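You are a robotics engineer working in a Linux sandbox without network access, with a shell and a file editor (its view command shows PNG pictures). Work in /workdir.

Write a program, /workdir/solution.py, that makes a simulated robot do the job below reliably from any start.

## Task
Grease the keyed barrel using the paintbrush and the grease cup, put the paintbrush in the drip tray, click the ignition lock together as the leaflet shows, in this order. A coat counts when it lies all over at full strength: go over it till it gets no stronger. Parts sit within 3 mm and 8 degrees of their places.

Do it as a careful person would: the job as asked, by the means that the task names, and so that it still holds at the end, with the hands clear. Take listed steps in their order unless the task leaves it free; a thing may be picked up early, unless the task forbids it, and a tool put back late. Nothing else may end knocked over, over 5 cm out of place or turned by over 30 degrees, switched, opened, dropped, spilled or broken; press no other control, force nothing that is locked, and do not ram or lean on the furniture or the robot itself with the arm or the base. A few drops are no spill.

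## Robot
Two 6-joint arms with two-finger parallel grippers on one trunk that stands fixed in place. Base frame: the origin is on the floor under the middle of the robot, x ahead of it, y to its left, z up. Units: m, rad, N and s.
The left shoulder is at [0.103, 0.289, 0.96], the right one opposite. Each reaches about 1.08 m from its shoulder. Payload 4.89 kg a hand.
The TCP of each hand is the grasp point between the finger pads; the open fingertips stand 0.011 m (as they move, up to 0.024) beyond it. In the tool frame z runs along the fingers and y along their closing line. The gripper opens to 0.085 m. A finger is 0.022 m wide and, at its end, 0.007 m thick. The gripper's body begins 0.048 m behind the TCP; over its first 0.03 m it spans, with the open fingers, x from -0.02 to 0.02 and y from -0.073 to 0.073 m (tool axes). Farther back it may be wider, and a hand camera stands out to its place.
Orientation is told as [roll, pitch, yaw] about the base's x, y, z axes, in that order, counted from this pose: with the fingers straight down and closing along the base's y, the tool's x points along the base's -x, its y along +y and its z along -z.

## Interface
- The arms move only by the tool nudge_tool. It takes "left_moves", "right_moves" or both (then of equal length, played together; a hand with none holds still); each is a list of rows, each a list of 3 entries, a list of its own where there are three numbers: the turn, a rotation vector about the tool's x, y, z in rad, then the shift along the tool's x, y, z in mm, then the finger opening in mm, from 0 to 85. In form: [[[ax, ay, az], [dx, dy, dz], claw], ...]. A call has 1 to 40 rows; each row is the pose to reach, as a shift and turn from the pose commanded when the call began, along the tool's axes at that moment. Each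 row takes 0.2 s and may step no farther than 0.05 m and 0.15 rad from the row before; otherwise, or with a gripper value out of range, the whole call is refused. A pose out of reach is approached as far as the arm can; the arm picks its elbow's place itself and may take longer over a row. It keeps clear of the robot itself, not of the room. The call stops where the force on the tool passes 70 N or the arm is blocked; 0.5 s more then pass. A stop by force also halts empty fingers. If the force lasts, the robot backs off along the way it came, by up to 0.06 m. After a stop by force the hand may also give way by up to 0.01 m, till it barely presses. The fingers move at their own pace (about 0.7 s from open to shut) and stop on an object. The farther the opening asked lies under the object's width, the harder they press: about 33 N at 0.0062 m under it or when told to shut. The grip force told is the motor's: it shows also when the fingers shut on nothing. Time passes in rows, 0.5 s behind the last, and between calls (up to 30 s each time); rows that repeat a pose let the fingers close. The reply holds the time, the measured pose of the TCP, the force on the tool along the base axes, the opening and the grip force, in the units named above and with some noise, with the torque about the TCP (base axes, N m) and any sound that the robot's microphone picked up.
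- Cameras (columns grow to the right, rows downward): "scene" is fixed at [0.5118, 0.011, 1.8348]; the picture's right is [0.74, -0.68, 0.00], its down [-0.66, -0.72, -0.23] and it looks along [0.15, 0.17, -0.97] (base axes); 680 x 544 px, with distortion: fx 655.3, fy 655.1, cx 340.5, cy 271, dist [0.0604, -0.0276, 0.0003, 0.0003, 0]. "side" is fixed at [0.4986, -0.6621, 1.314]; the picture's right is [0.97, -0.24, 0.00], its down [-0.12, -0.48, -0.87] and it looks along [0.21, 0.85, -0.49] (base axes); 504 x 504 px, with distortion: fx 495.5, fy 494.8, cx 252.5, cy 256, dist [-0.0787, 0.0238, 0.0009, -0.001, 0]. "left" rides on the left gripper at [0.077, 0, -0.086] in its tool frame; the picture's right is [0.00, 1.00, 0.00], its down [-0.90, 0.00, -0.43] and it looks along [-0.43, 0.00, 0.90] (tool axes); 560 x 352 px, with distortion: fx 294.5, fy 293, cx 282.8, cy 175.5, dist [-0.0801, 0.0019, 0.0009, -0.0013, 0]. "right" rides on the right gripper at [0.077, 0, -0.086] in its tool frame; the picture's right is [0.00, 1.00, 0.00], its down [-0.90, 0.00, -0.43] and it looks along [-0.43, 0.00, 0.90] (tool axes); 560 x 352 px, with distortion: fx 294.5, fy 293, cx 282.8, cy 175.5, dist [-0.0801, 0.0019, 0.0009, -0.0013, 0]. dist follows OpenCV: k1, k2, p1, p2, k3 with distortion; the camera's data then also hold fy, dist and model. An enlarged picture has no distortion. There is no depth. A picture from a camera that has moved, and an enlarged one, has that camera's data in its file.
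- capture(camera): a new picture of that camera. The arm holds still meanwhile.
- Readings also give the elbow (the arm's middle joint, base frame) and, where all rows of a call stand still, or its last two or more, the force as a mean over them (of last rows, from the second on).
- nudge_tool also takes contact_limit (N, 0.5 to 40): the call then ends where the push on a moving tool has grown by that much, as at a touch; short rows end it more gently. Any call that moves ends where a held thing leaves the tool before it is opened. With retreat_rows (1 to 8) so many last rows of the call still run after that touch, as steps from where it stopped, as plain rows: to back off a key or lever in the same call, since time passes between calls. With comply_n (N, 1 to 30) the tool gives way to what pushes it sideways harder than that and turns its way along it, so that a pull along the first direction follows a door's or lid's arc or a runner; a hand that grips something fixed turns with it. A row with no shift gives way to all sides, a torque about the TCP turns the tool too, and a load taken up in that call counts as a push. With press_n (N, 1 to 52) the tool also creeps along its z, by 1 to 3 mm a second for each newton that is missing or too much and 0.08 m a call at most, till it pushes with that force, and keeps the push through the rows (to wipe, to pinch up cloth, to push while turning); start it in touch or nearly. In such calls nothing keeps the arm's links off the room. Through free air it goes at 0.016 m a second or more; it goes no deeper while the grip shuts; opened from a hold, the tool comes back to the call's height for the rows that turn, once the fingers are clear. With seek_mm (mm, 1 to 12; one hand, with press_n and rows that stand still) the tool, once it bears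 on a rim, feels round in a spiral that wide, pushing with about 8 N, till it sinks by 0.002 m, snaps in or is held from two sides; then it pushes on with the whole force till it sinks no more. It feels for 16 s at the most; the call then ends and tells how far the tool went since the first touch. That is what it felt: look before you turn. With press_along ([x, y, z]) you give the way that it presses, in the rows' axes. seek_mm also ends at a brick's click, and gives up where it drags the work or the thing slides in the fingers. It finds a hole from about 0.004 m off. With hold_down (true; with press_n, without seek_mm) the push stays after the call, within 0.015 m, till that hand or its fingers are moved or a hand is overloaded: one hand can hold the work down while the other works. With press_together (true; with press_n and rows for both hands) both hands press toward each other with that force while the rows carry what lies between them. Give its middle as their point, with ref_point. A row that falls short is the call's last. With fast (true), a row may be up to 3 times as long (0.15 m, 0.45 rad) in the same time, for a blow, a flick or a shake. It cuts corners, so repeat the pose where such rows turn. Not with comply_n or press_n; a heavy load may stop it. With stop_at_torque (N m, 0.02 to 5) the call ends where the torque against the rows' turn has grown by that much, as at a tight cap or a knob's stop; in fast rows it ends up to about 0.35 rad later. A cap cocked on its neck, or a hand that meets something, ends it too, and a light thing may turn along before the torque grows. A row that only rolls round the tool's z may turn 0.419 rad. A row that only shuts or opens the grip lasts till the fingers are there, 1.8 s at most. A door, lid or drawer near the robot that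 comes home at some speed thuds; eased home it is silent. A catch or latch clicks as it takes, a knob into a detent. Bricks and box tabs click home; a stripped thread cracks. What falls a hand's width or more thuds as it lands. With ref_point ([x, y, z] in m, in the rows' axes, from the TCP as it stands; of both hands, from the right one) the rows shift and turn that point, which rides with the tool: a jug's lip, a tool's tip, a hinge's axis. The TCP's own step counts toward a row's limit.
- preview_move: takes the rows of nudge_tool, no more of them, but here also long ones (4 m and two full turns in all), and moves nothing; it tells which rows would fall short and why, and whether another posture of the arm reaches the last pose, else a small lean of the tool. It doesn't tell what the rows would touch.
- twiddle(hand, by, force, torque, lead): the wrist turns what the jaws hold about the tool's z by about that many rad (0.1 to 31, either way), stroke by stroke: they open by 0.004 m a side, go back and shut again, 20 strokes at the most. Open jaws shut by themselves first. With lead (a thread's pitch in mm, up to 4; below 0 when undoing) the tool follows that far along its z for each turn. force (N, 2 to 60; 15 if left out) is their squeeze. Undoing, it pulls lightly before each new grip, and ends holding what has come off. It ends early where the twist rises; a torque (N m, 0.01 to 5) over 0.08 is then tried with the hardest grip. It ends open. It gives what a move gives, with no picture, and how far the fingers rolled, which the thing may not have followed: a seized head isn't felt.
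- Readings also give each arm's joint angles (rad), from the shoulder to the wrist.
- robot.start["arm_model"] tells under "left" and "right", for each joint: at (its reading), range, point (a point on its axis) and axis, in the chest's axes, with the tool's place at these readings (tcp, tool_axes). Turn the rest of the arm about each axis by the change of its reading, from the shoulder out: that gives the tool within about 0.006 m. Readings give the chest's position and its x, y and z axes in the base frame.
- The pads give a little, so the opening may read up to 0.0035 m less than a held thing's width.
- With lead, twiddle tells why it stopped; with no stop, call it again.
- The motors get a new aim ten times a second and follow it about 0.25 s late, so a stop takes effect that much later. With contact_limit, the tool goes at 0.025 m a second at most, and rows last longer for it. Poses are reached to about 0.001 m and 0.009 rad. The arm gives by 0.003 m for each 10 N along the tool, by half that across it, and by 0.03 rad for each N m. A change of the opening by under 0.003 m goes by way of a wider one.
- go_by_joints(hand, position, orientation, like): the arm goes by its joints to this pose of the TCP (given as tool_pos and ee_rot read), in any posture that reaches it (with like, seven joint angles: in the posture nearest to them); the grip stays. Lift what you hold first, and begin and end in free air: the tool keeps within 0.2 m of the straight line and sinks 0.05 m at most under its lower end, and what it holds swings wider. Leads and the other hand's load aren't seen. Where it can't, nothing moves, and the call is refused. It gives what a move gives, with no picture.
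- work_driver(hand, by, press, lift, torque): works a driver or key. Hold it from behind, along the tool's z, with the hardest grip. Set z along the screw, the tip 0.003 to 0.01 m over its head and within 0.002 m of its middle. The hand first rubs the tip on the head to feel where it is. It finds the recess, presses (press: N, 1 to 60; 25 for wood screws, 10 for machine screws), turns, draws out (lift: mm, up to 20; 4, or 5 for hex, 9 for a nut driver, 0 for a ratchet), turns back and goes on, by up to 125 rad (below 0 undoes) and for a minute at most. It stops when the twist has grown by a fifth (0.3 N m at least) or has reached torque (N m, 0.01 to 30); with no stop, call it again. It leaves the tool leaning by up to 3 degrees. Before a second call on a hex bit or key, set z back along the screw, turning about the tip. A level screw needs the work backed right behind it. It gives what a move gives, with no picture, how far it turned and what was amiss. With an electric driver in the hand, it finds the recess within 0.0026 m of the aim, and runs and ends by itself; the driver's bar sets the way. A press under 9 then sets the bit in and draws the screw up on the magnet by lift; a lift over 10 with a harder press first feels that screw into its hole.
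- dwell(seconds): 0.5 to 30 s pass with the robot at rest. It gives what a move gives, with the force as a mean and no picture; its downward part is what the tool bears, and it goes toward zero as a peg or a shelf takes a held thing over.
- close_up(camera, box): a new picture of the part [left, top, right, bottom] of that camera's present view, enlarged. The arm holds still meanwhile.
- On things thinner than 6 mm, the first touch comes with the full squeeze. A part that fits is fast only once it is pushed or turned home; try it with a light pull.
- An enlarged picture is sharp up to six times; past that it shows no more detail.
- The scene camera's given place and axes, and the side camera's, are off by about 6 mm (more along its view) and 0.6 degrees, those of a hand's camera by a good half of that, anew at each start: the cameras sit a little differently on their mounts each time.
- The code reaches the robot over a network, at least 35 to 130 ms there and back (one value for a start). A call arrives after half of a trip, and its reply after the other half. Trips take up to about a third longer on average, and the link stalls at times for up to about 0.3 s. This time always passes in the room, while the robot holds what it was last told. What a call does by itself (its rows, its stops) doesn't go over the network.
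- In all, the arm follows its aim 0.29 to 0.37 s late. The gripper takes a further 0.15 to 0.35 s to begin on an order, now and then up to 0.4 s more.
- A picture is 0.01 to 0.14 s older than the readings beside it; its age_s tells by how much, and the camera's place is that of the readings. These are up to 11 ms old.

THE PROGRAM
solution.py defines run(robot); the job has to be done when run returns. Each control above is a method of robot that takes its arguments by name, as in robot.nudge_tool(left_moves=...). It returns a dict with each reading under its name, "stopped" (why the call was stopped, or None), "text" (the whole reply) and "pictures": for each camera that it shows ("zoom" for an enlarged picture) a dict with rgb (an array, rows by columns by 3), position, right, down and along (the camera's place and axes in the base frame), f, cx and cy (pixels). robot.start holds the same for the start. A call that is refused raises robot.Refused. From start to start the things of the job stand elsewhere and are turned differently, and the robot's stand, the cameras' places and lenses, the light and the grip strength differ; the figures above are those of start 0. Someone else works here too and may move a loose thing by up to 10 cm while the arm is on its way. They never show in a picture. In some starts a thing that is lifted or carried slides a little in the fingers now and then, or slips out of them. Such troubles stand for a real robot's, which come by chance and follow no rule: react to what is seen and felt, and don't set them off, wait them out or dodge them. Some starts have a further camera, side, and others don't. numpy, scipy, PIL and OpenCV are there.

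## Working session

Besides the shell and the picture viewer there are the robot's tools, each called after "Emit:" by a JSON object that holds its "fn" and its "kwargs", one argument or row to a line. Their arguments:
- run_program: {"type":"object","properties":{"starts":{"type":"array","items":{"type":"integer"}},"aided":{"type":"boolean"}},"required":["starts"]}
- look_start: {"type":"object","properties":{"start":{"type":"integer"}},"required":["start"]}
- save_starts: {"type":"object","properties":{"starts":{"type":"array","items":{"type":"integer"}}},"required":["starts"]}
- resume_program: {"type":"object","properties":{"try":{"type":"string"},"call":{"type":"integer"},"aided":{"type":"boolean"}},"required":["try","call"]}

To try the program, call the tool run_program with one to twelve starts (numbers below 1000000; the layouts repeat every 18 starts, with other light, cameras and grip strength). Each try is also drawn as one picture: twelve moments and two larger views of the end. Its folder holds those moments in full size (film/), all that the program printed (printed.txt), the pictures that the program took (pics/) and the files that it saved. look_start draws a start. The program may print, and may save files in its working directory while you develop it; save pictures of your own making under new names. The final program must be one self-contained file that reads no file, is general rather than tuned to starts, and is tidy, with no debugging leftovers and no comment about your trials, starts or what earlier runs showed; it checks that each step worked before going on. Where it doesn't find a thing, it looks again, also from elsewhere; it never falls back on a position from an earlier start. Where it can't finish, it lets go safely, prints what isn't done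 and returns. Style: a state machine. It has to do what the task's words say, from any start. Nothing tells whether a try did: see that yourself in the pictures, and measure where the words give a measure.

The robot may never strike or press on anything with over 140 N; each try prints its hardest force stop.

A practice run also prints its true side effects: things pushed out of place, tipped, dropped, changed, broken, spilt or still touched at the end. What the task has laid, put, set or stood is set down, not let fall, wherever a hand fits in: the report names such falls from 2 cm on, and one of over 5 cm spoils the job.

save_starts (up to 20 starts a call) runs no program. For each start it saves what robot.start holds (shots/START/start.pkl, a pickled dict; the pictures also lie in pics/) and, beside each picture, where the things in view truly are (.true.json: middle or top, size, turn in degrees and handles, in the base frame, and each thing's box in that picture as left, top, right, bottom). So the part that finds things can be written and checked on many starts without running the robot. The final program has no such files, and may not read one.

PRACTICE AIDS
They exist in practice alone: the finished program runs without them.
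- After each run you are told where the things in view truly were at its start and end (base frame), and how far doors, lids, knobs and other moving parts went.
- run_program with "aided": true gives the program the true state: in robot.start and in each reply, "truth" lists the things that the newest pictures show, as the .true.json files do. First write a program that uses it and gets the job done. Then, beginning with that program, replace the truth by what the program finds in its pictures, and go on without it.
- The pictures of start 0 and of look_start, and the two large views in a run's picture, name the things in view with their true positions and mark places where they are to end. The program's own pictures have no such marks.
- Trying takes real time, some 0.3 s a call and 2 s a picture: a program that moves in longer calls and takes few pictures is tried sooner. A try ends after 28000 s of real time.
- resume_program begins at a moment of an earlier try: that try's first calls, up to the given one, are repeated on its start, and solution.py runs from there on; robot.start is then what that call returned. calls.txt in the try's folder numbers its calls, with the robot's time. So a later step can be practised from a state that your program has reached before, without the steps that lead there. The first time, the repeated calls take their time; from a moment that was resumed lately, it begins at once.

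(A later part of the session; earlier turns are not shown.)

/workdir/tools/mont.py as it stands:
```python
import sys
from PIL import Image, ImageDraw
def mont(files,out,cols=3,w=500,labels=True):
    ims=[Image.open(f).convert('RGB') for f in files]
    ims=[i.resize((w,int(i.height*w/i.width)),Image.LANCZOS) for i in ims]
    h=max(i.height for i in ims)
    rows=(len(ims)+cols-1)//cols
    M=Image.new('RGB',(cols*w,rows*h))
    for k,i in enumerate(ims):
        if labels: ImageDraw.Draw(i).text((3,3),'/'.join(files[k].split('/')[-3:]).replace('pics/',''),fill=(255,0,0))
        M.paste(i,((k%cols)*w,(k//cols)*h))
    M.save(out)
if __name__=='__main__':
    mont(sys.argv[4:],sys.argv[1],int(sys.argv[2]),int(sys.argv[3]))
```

View /workdir/tmp/m.png

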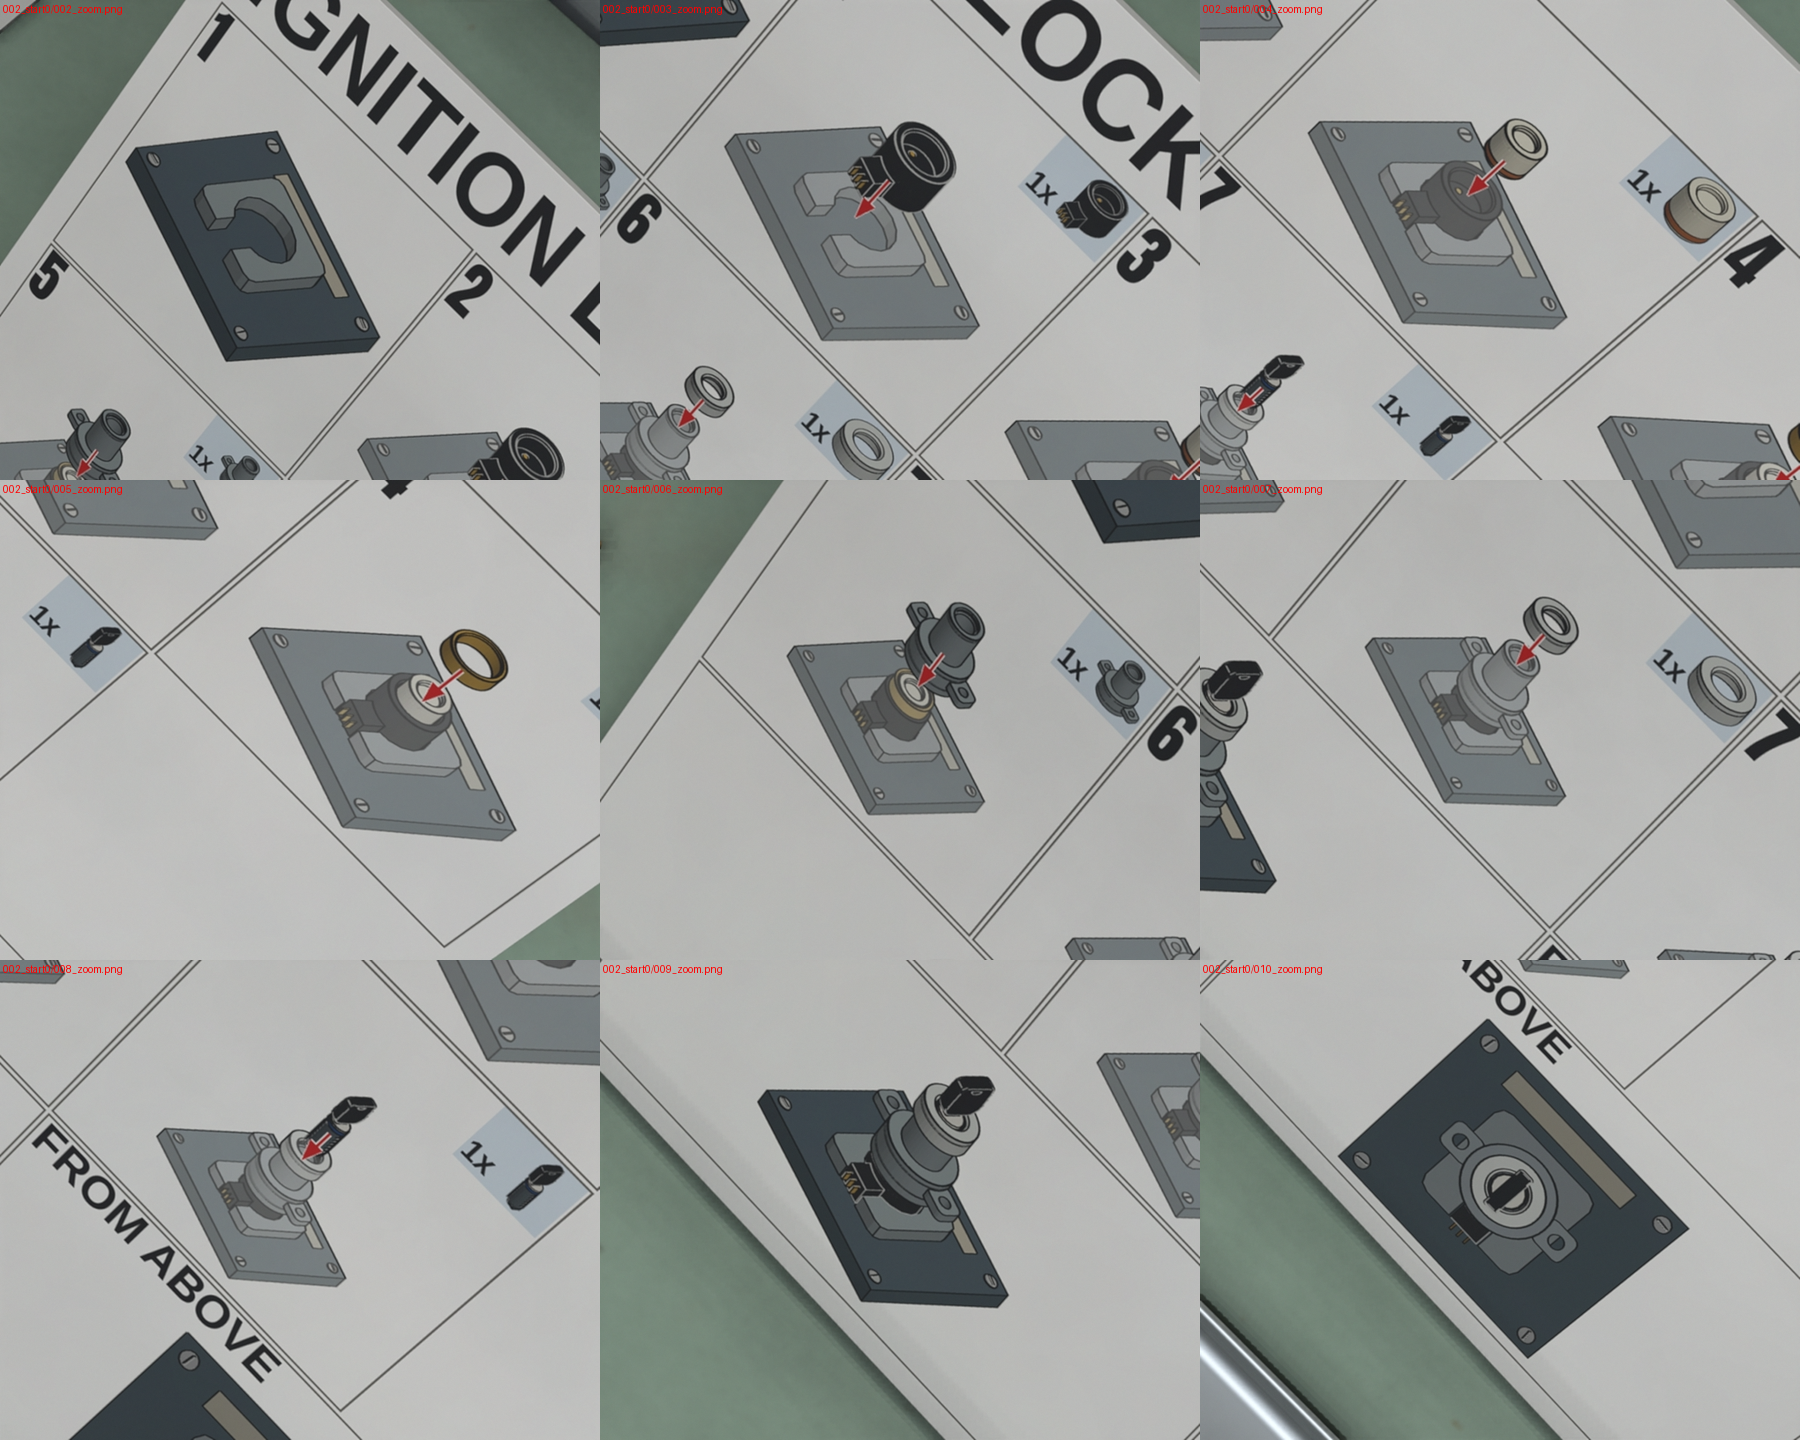

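View /workdir/tmp/m2.png

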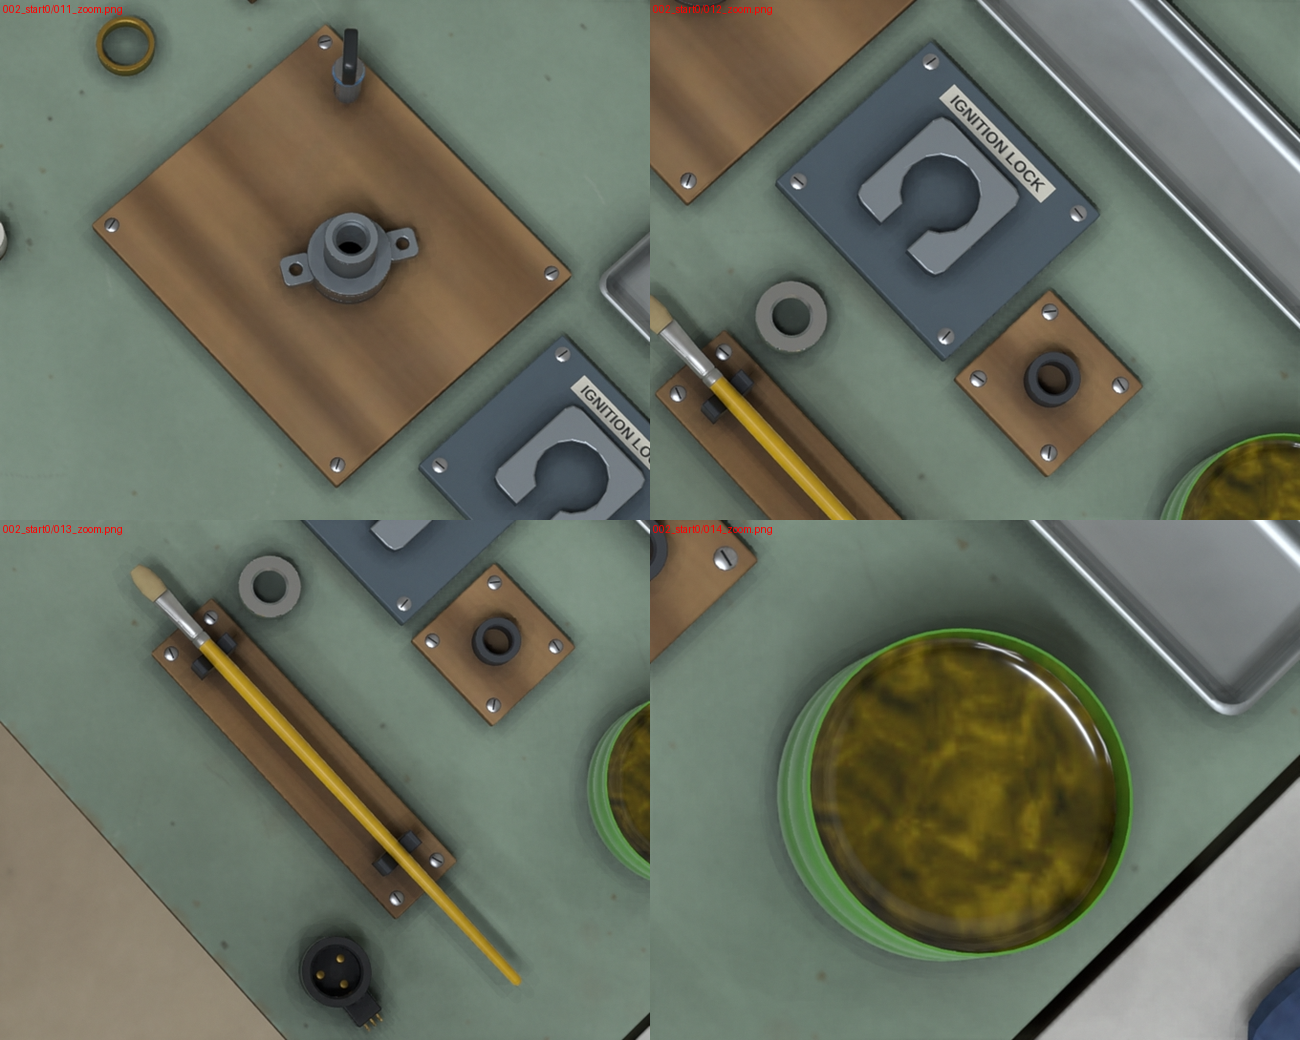

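```bash
cd /workdir; python3 tools/mont.py tmp/m.png 3 640 $(for i in 0 1 2 3 4 5 6 7 8; do echo shots/$i/pics/000_scene.png; done); python3 tools/mont.py tmp/m2.png 3 640 $(for i in 9 10 11 12 13 14 15 16 17; do echo shots/$i/pics/000_scene.png; done)
python3 - <<'EOF'
import json,pickle
for i in range(18):
    s=pickle.load(open(f'shots/{i}/start.pkl','rb'))
    T={}
    for c in ('scene','left','right','side'):
        try:
            for t in json.load(open(f'shots/{i}/pics/000_{c}.true.json'))['things']: T[t['name']]=t
        except FileNotFoundError: pass
    print(i,s['left_tool_pos'],s['right_tool_pos'],s['chest position'],list(s['pictures']),s['pictures']['scene']['position'])
    print('   ',' | '.join(f"{n.split()[-1]} {t.get('centre',t.get('top'))} {t['yaw']:.0f}" for n,t in sorted(T.items())))
EOF
```

```text
0 [0.5435, 0.4375, 1.1664] [0.385, -0.05, 1.2189] [-0.0001, 0.0, 0.9598] ['scene', 'right', 'left', 'side'] [0.5118 0.011  1.8348]
    rotor [0.643, 0.351, 0.749] -116 | ring [0.758, 0.38, 0.744] 26 | tray [0.868, -0.007, 0.744] -90 | cap [0.685, 0.088, 0.745] 173 | cup [0.761, -0.115, 0.766] 47 | housing [0.762, 0.227, 0.769] 152 | barrel [0.819, 0.29, 0.778] 135 | paintbrush [0.641, 0.006, 0.765] 90 | base [0.582, -0.072, 0.752] -4
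1 [0.6114, 0.2292, 1.1186] [0.4535, -0.1395, 1.2126] [0.0002, -0.0001, 0.9598] ['scene', 'right', 'left', 'side'] [ 0.5593 -0.0814  1.8145]
    rotor [0.8, -0.03, 0.749] 121 | ring [0.847, 0.081, 0.754] -160 | tray [0.964, -0.053, 0.744] -94 | cap [0.827, 0.317, 0.745] 93 | cup [0.834, -0.182, 0.766] 36 | housing [0.731, 0.273, 0.761] 21 | barrel [0.722, 0.118, 0.77] -64 | paintbrush [0.741, -0.044, 0.765] 90 | base [0.858, 0.197, 0.76] 22
2 [0.5227, 0.2026, 1.2053] [0.5007, -0.2526, 1.1592] [0.0, 0.0002, 0.9599] ['scene', 'right', 'left', 'side'] [ 0.5129 -0.2958  1.8535]
    rotor [0.924, 0.086, 0.749] 7 | ring [0.863, 0.218, 0.75] -159 | tray [0.931, -0.12, 0.744] 93 | cap [0.666, -0.165, 0.752] 18 | cup [0.808, -0.236, 0.766] -142 | housing [0.822, 0.125, 0.769] 179 | barrel [0.647, 0.075, 0.77] -141 | paintbrush [0.691, -0.144, 0.765] 90 | base [0.655, 0.233, 0.752] 49
3 [0.551, 0.2928, 1.1922] [0.6197, -0.2148, 1.1246] [-0.0001, 0.0001, 0.96] ['scene', 'right', 'left', 'side'] [0.4945 0.0655 1.816 ]
    rotor [0.832, -0.057, 0.751] -8 | ring [0.639, 0.188, 0.744] 150 | tray [0.918, -0.007, 0.744] -90 | cap [0.76, 0.106, 0.751] -177 | cup [0.806, -0.107, 0.766] -90 | housing [0.659, 0.306, 0.761] 52 | barrel [0.933, 0.249, 0.77] -116 | paintbrush [0.691, 0.006, 0.765] 90 | base [0.638, -0.019, 0.752] -167
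4 [0.4976, 0.2584, 1.1686] [0.5131, -0.2256, 1.1678] [-0.0001, -0.0001, 0.96] ['scene', 'right', 'left', 'side'] [ 0.508  -0.024   1.7688]
    rotor [0.641, 0.19, 0.749] 10 | ring [0.868, 0.122, 0.744] -5 | tray [0.868, -0.107, 0.744] -90 | cap [0.805, -0.046, 0.755] -5 | cup [0.737, -0.204, 0.766] 131 | housing [0.594, 0.126, 0.761] -101 | barrel [0.912, 0.188, 0.77] -105 | paintbrush [0.641, -0.094, 0.765] 90 | base [0.735, 0.216, 0.76] 62
5 [0.5368, 0.1619, 1.175] [0.4816, -0.2866, 1.1257] [-0.0001, 0.0, 0.96] ['scene', 'right', 'left', 'side'] [0.358  0.0061 1.8216]
    rotor [0.792, -0.097, 0.751] -1 | ring [0.596, 0.084, 0.744] -12 | tray [0.865, -0.105, 0.744] -91 | cap [0.884, 0.164, 0.745] 9 | cup [0.724, -0.212, 0.766] -95 | housing [0.619, 0.267, 0.761] -175 | barrel [0.756, -0.008, 0.764] -9 | paintbrush [0.641, -0.094, 0.765] 90 | base [0.733, 0.107, 0.76] 58
6 [0.5186, 0.2129, 1.1956] [0.6388, -0.4199, 1.1216] [-0.0001, -0.0002, 0.9599] ['scene', 'right', 'left', 'side'] [ 0.4901 -0.0717  1.9247]
    rotor [0.898, -0.047, 0.751] 87 | ring [0.781, 0.052, 0.744] 177 | tray [0.964, -0.054, 0.744] -98 | cap [0.725, 0.185, 0.745] 25 | cup [0.833, -0.142, 0.766] -10 | housing [0.881, 0.174, 0.769] 25 | barrel [0.67, -0.024, 0.77] -138 | paintbrush [0.741, -0.044, 0.765] 90 | base [0.688, 0.097, 0.752] -88
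7 [0.4521, 0.1439, 1.2176] [0.5048, -0.2436, 1.1898] [0.0, -0.0, 0.96] ['scene', 'right', 'left', 'side'] [ 0.445  -0.0529  1.7639]
    rotor [0.791, 0.223, 0.757] 45 | ring [0.683, 0.054, 0.744] 71 | tray [0.874, -0.048, 0.744] -91 | cap [0.65, 0.184, 0.745] -164 | cup [0.772, -0.148, 0.766] -81 | housing [0.884, 0.168, 0.761] -108 | barrel [0.806, 0.082, 0.78] -54 | paintbrush [0.641, -0.044, 0.765] 90 | base [0.777, -0.017, 0.762] -77
8 [0.5204, 0.2084, 1.1188] [0.5581, -0.217, 1.1494] [-0.0001, -0.0001, 0.9598] ['scene', 'right', 'left', 'side'] [0.3088 0.1257 1.7174]
    lever [0.716, 0.351, 0.759] -90 | rotor [0.454, 0.209, 0.749] 153 | ring [0.657, 0.086, 0.75] -118 | tray [0.724, -0.045, 0.744] -89 | cap [0.632, -0.026, 0.755] 134 | cup [0.586, -0.142, 0.766] -65 | housing [0.471, 0.298, 0.761] 175 | barrel [0.722, 0.178, 0.77] -37 | paintbrush [0.491, -0.044, 0.765] 90 | base [0.563, 0.096, 0.761] 68
9 [0.4995, 0.2546, 1.1557] [0.4426, -0.171, 1.2175] [0.0001, -0.0001, 0.9599] ['scene', 'right', 'left', 'side'] [ 0.5576 -0.1528  1.8   ]
    rotor [0.836, -0.095, 0.751] 7 | ring [0.729, -0.028, 0.744] -132 | tray [0.918, -0.107, 0.744] -90 | cap [0.769, 0.237, 0.749] 29 | cup [0.773, -0.21, 0.766] -23 | housing [0.634, 0.087, 0.761] 157 | barrel [0.883, 0.173, 0.778] -76 | paintbrush [0.691, -0.094, 0.765] 90 | base [0.681, 0.206, 0.752] 3
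10 [0.6465, 0.3728, 1.1098] [0.6143, -0.2297, 1.1266] [0.0001, -0.0002, 0.9599] ['scene', 'right', 'left', 'side'] [0.5039 0.1723 1.7467]
    rotor [0.736, 0.236, 0.749] 7 | ring [0.797, 0.073, 0.744] -126 | tray [0.986, -0.068, 0.744] -82 | cap [0.879, -0.046, 0.752] -144 | cup [0.838, -0.165, 0.766] -89 | housing [1.004, 0.186, 0.761] 13 | barrel [0.753, 0.115, 0.77] 2 | paintbrush [0.741, -0.044, 0.765] 90 | base [0.673, 0.058, 0.752] 145
11 [0.5895, 0.2429, 1.1144] [0.5411, -0.1461, 1.1495] [-0.0001, -0.0001, 0.96] ['scene', 'right', 'left', 'side'] [5.1840e-01 2.0000e-04 1.8393e+00]
    rotor [0.9, 0.173, 0.749] -13 | ring [0.649, 0.141, 0.744] 4 | tray [0.867, -0.06, 0.744] -92 | cap [0.671, 0.223, 0.749] -117 | cup [0.741, -0.149, 0.766] 166 | housing [0.688, 0.0, 0.761] 81 | barrel [0.834, 0.059, 0.757] 161 | paintbrush [0.641, -0.044, 0.765] 90 | base [0.729, 0.353, 0.752] 125
12 [0.6078, 0.497, 1.1311] [0.384, -0.0571, 1.1998] [-0.0, 0.0002, 0.9599] ['scene', 'right', 'left', 'side'] [ 0.4557 -0.0079  1.9036]
    rotor [0.628, 0.071, 0.749] 129 | ring [0.844, 0.195, 0.753] 173 | tray [0.924, 0.041, 0.744] -94 | cap [0.824, 0.438, 0.745] -21 | cup [0.813, -0.065, 0.766] -90 | housing [0.934, 0.258, 0.761] 105 | barrel [0.649, 0.227, 0.77] 120 | paintbrush [0.691, 0.056, 0.765] 90 | base [0.658, 0.422, 0.752] 119
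13 [0.5081, 0.2363, 1.1605] [0.5318, -0.1774, 1.1535] [-0.0001, 0.0002, 0.9599] ['scene', 'right', 'left', 'side'] [0.428  0.0362 1.7362]
    rotor [0.648, -0.018, 0.749] 83 | ring [0.797, 0.252, 0.744] -64 | tray [0.949, -0.113, 0.744] -90 | cap [0.633, -0.12, 0.745] 49 | cup [0.792, -0.237, 0.766] -54 | housing [0.75, -0.059, 0.766] 132 | barrel [0.687, 0.14, 0.77] 6 | paintbrush [0.691, -0.144, 0.765] 90 | base [0.794, 0.062, 0.76] 11
14 [0.5265, 0.3274, 1.2026] [0.459, -0.1201, 1.1822] [-0.0002, 0.0001, 0.9601] ['scene', 'right', 'left', 'side'] [0.6103 0.0849 1.8341]
    rotor [0.996, 0.164, 0.749] 130 | ring [0.949, 0.257, 0.748] 0 | tray [0.968, -0.057, 0.744] -90 | cap [0.735, 0.167, 0.745] 0 | cup [0.841, -0.158, 0.766] 78 | housing [0.874, 0.184, 0.769] -78 | barrel [0.679, 0.185, 0.77] 23 | paintbrush [0.741, -0.044, 0.765] 90 | base [0.734, 0.279, 0.752] 85
15 [0.6, 0.385, 1.174] [0.553, -0.0916, 1.1186] [-0.0001, -0.0, 0.9599] ['scene', 'right', 'left', 'side'] [0.4276 0.0708 1.8018]
    rotor [0.572, 0.235, 0.749] 48 | ring [0.723, 0.352, 0.744] -30 | tray [0.861, 0.029, 0.744] -87 | cap [0.682, 0.261, 0.753] -135 | cup [0.706, -0.092, 0.766] 34 | housing [0.845, 0.254, 0.761] -84 | barrel [0.674, 0.126, 0.78] 31 | paintbrush [0.591, 0.006, 0.765] 90 | base [0.692, 0.424, 0.752] -145
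16 [0.4562, 0.1298, 1.2177] [0.5893, -0.3064, 1.1284] [-0.0, 0.0, 0.9599] ['scene', 'right', 'left', 'side'] [ 0.3255 -0.1384  1.8849]
    rotor [0.637, 0.118, 0.749] -79 | ring [0.581, 0.008, 0.744] -166 | tray [0.882, -0.112, 0.744] -90 | cap [0.587, 0.106, 0.745] 5 | cup [0.762, -0.186, 0.766] -69 | housing [0.834, 0.09, 0.769] 37 | barrel [0.586, -0.191, 0.77] 143 | paintbrush [0.641, -0.094, 0.765] 90 | base [0.896, 0.167, 0.752] 8
17 [0.4897, 0.273, 1.2052] [0.5413, -0.146, 1.1553] [0.0, -0.0001, 0.9597] ['scene', 'right', 'left', 'side'] [ 0.5204 -0.0769  1.7856]
    rotor [0.684, 0.298, 0.749] -32 | ring [0.722, 0.113, 0.744] 40 | tray [0.918, -0.007, 0.744] -90 | cap [0.808, 0.388, 0.745] -8 | cup [0.809, -0.111, 0.766] -108 | housing [0.927, 0.276, 0.761] 80 | barrel [0.757, 0.026, 0.77] -133 | paintbrush [0.691, 0.006, 0.765] 90 | base [0.657, 0.188, 0.752] 139
```

View /workdir/tmp/m.png

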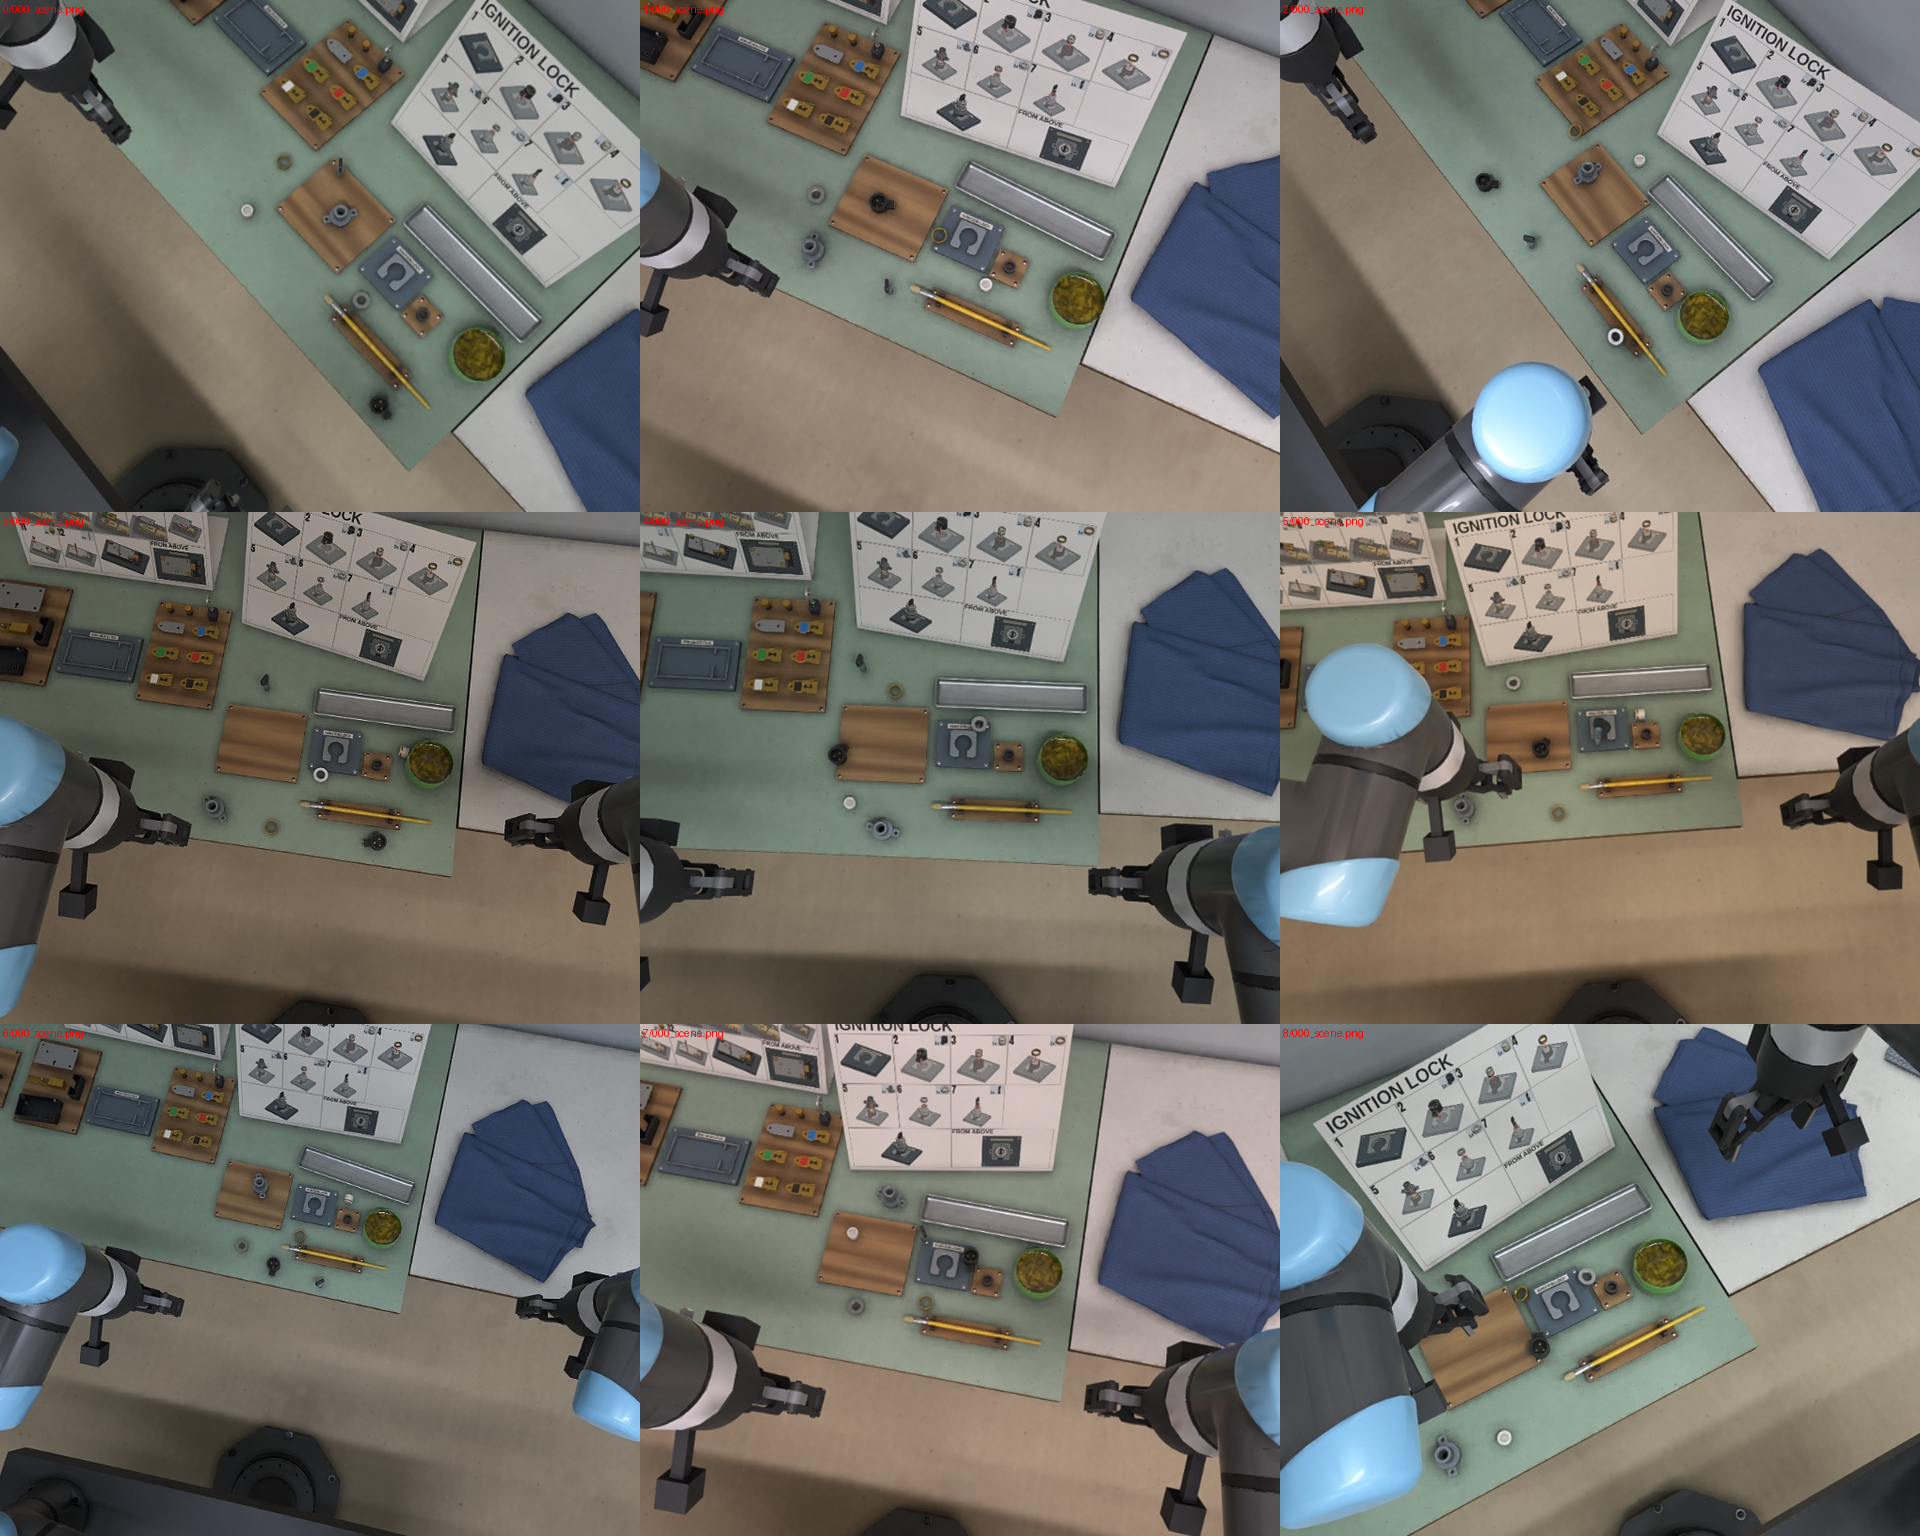

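View /workdir/tmp/m2.png

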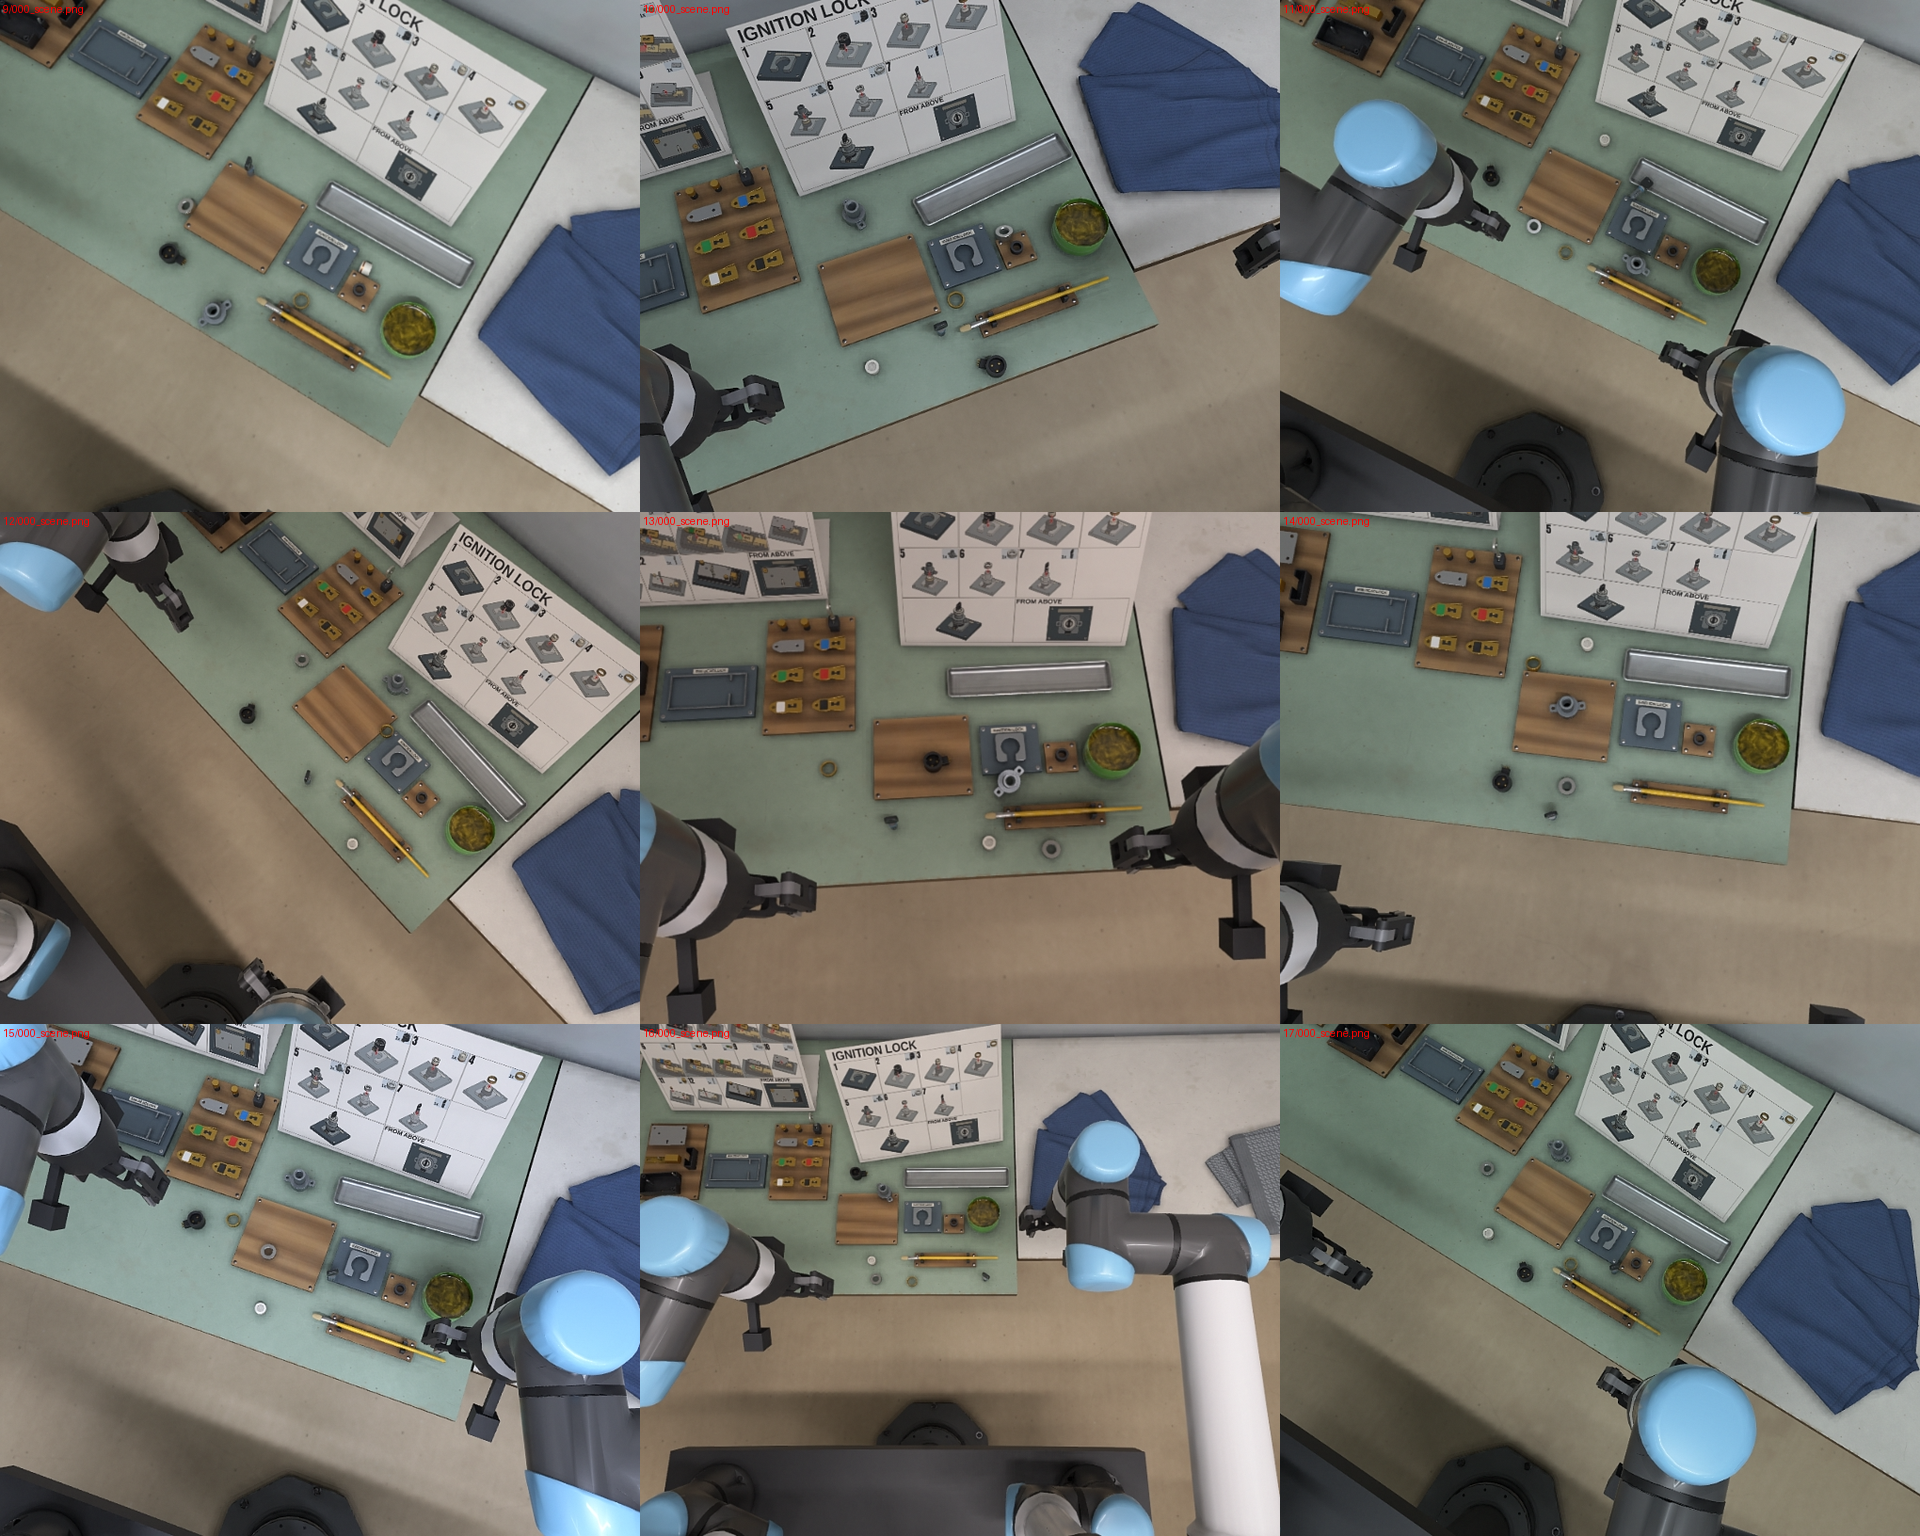

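```bash
cd /workdir; python3 - <<'EOF'
import json,pickle
for i in range(18):
    T={}
    for c in ('scene','left','right','side'):
        try:
            for t in json.load(open(f'shots/{i}/pics/000_{c}.true.json'))['things']: T[t['name']]=t
        except FileNotFoundError: pass
    for n,t in sorted(T.items()):
        if t.get('tilt',0)!=0 or n not in ('paintbrush','keyed barrel','grease cup','drip tray','switch base','contact rotor','detent ring','ignition housing','face cap'): print(i,{k:v for k,v in t.items() if k!='box'})
    s=pickle.load(open(f'shots/{i}/start.pkl','rb'))
    print('  ',i,[(c,p['rgb'].shape,round(p['f'])) for c,p in s['pictures'].items()], s['left_ee_rot'],s['right_ee_rot'])
print({k:(v if k!='rgb' else 0) for k,v in s['pictures']['left'].items()})
EOF
```

```text
   0 [('scene', (544, 680, 3), 655), ('right', (352, 560, 3), 294), ('left', (352, 560, 3), 294), ('side', (504, 504, 3), 496)] [0.0, 0.0, 0.0] [0.0, 0.0, 0.0]
   1 [('scene', (544, 680, 3), 672), ('right', (352, 560, 3), 294), ('left', (352, 560, 3), 294), ('side', (504, 504, 3), 524)] [0.0, 0.0, 0.0] [0.0, -0.002, 0.0]
2 {'name': 'detent ring', 'centre': [0.863, 0.218, 0.75], 'size': [0.028, 0.028, 0.008], 'yaw': -159.0, 'tilt': 29, 'foot_top_z': [0.738, 0.762]}
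2 {'name': 'face cap', 'centre': [0.666, -0.165, 0.752], 'size': [0.03, 0.03, 0.011], 'yaw': 18.0, 'tilt': 28, 'foot_top_z': [0.738, 0.765]}
   2 [('scene', (544, 680, 3), 637), ('right', (352, 560, 3), 294), ('left', (352, 560, 3), 294), ('side', (504, 504, 3), 374)] [0.0, 0.0, 0.0] [0.0, 0.0, 0.0]
3 {'name': 'contact rotor', 'centre': [0.832, -0.057, 0.751], 'size': [0.022, 0.022, 0.018], 'yaw': -8.0, 'tilt': 90, 'foot_top_z': [0.736, 0.765]}
3 {'name': 'face cap', 'centre': [0.76, 0.106, 0.751], 'size': [0.03, 0.03, 0.011], 'yaw': -177.0, 'tilt': 26, 'foot_top_z': [0.74, 0.763]}
   3 [('scene', (544, 680, 3), 572), ('right', (352, 560, 3), 294), ('left', (352, 560, 3), 294), ('side', (504, 504, 3), 623)] [0.0, 0.0, 0.0] [0.0, 0.0, 0.0]
   4 [('scene', (544, 680, 3), 578), ('right', (352, 560, 3), 294), ('left', (352, 560, 3), 294), ('side', (504, 504, 3), 462)] [0.0, 0.0, 0.0] [0.0, 0.0, 0.0]
5 {'name': 'contact rotor', 'centre': [0.792, -0.097, 0.751], 'size': [0.022, 0.022, 0.018], 'yaw': -1.0, 'tilt': 90, 'foot_top_z': [0.738, 0.763]}
5 {'name': 'keyed barrel', 'centre': [0.756, -0.008, 0.764], 'size': [0.015, 0.024, 0.059], 'yaw': -9.0, 'tilt': 96, 'foot_top_z': [0.754, 0.775]}
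   5 [('scene', (544, 680, 3), 586), ('right', (352, 560, 3), 294), ('left', (352, 560, 3), 294), ('side', (504, 504, 3), 500)] [0.0, 0.0, 0.0] [0.002, 0.0, 0.0]
6 {'name': 'contact rotor', 'centre': [0.898, -0.047, 0.751], 'size': [0.022, 0.022, 0.018], 'yaw': 87.0, 'tilt': 89, 'foot_top_z': [0.736, 0.766]}
   6 [('scene', (544, 680, 3), 523), ('right', (352, 560, 3), 294), ('left', (352, 560, 3), 294), ('side', (504, 504, 3), 394)] [0.0, 0.0, 0.0] [0.0, 0.0, 0.0]
   7 [('scene', (544, 680, 3), 576), ('right', (352, 560, 3), 294), ('left', (352, 560, 3), 294), ('side', (504, 504, 3), 479)] [0.0, 0.0, 0.0] [0.0, 0.0, 0.0]
8 {'name': 'black lever', 'centre': [0.716, 0.351, 0.759], 'size': [0.058, 0.028, 0.002], 'yaw': -90.0, 'tilt': 0, 'foot_top_z': [0.758, 0.76]}
8 {'name': 'detent ring', 'centre': [0.657, 0.086, 0.75], 'size': [0.028, 0.028, 0.008], 'yaw': -118.0, 'tilt': 29, 'foot_top_z': [0.74, 0.761]}
8 {'name': 'face cap', 'centre': [0.632, -0.026, 0.755], 'size': [0.03, 0.03, 0.011], 'yaw': 134.0, 'tilt': 6, 'foot_top_z': [0.747, 0.763]}
8 {'name': 'switch base', 'centre': [0.563, 0.096, 0.761], 'size': [0.032, 0.047, 0.024], 'yaw': 68.0, 'tilt': 2, 'foot_top_z': [0.748, 0.773]}
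   8 [('scene', (544, 680, 3), 622), ('right', (352, 560, 3), 294), ('left', (352, 560, 3), 294), ('side', (504, 504, 3), 425)] [0.0, 0.0, 0.0] [0.0, 0.0, 0.0]
9 {'name': 'contact rotor', 'centre': [0.836, -0.095, 0.751], 'size': [0.022, 0.022, 0.018], 'yaw': 7.0, 'tilt': 90, 'foot_top_z': [0.738, 0.763]}
9 {'name': 'face cap', 'centre': [0.769, 0.237, 0.749], 'size': [0.03, 0.03, 0.011], 'yaw': 29.0, 'tilt': 17, 'foot_top_z': [0.738, 0.761]}
   9 [('scene', (544, 680, 3), 652), ('right', (352, 560, 3), 294), ('left', (352, 560, 3), 294), ('side', (504, 504, 3), 506)] [0.0, 0.0, 0.0] [0.0, -0.002, 0.0]
10 {'name': 'face cap', 'centre': [0.879, -0.046, 0.752], 'size': [0.03, 0.03, 0.011], 'yaw': -144.0, 'tilt': 27, 'foot_top_z': [0.737, 0.766]}
   10 [('scene', (544, 680, 3), 664), ('right', (352, 560, 3), 294), ('left', (352, 560, 3), 294), ('side', (504, 504, 3), 490)] [0.0, 0.0, 0.0] [0.0, 0.0, 0.0]
11 {'name': 'face cap', 'centre': [0.671, 0.223, 0.749], 'size': [0.03, 0.03, 0.011], 'yaw': -117.0, 'tilt': 16, 'foot_top_z': [0.738, 0.76]}
11 {'name': 'keyed barrel', 'centre': [0.834, 0.059, 0.757], 'size': [0.015, 0.024, 0.059], 'yaw': 161.0, 'tilt': 88, 'foot_top_z': [0.749, 0.765]}
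   11 [('scene', (544, 680, 3), 580), ('right', (352, 560, 3), 294), ('left', (352, 560, 3), 294), ('side', (504, 504, 3), 487)] [0.0, 0.0, 0.0] [0.0, 0.0, 0.0]
12 {'name': 'detent ring', 'centre': [0.844, 0.195, 0.753], 'size': [0.028, 0.028, 0.008], 'yaw': 173.0, 'tilt': 5, 'foot_top_z': [0.748, 0.758]}
   12 [('scene', (544, 680, 3), 617), ('right', (352, 560, 3), 294), ('left', (352, 560, 3), 294), ('side', (504, 504, 3), 408)] [0.0, 0.0, 0.0] [0.0, 0.0, 0.0]
13 {'name': 'ignition housing', 'centre': [0.75, -0.059, 0.766], 'size': [0.064, 0.039, 0.042], 'yaw': 132.0, 'tilt': 17, 'foot_top_z': [0.735, 0.796]}
   13 [('scene', (544, 680, 3), 645), ('right', (352, 560, 3), 294), ('left', (352, 560, 3), 294), ('side', (504, 504, 3), 488)] [0.0, 0.0, 0.0] [0.0, 0.0, 0.0]
14 {'name': 'detent ring', 'centre': [0.949, 0.257, 0.748], 'size': [0.028, 0.028, 0.008], 'yaw': 0.0, 'tilt': 18, 'foot_top_z': [0.74, 0.756]}
   14 [('scene', (544, 680, 3), 661), ('right', (352, 560, 3), 294), ('left', (352, 560, 3), 294), ('side', (504, 504, 3), 623)] [0.0, 0.0, 0.0] [0.0, -0.002, 0.0]
   15 [('scene', (544, 680, 3), 592), ('right', (352, 560, 3), 294), ('left', (352, 560, 3), 294), ('side', (504, 504, 3), 492)] [0.0, 0.0, 0.0] [0.0, 0.0, 0.0]
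   16 [('scene', (544, 680, 3), 455), ('right', (352, 560, 3), 294), ('left', (352, 560, 3), 294), ('side', (504, 504, 3), 598)] [0.0, 0.0, 0.0] [0.0, 0.0, 0.0]
   17 [('scene', (544, 680, 3), 534), ('right', (352, 560, 3), 294), ('left', (352, 560, 3), 294), ('side', (504, 504, 3), 623)] [0.0, 0.0, 0.0] [0.0, 0.0, 0.0]
{'position': array([0.4132, 0.2731, 1.2916]), 'right': array([ 0.0013,  1.    , -0.0011]), 'down': array([ 9.024e-01, -6.000e-04,  4.309e-01]), 'along': array([ 0.4309, -0.0016, -0.9024]), 'f': 294.5, 'cx': 282.8, 'cy': 175.5, 'fy': 293.0, 'dist': array([-0.0801,  0.0019,  0.0009, -0.0013,  0.    ]), 'model': 'radial', 'age_s': 0.023, 'rgb': 0}
```

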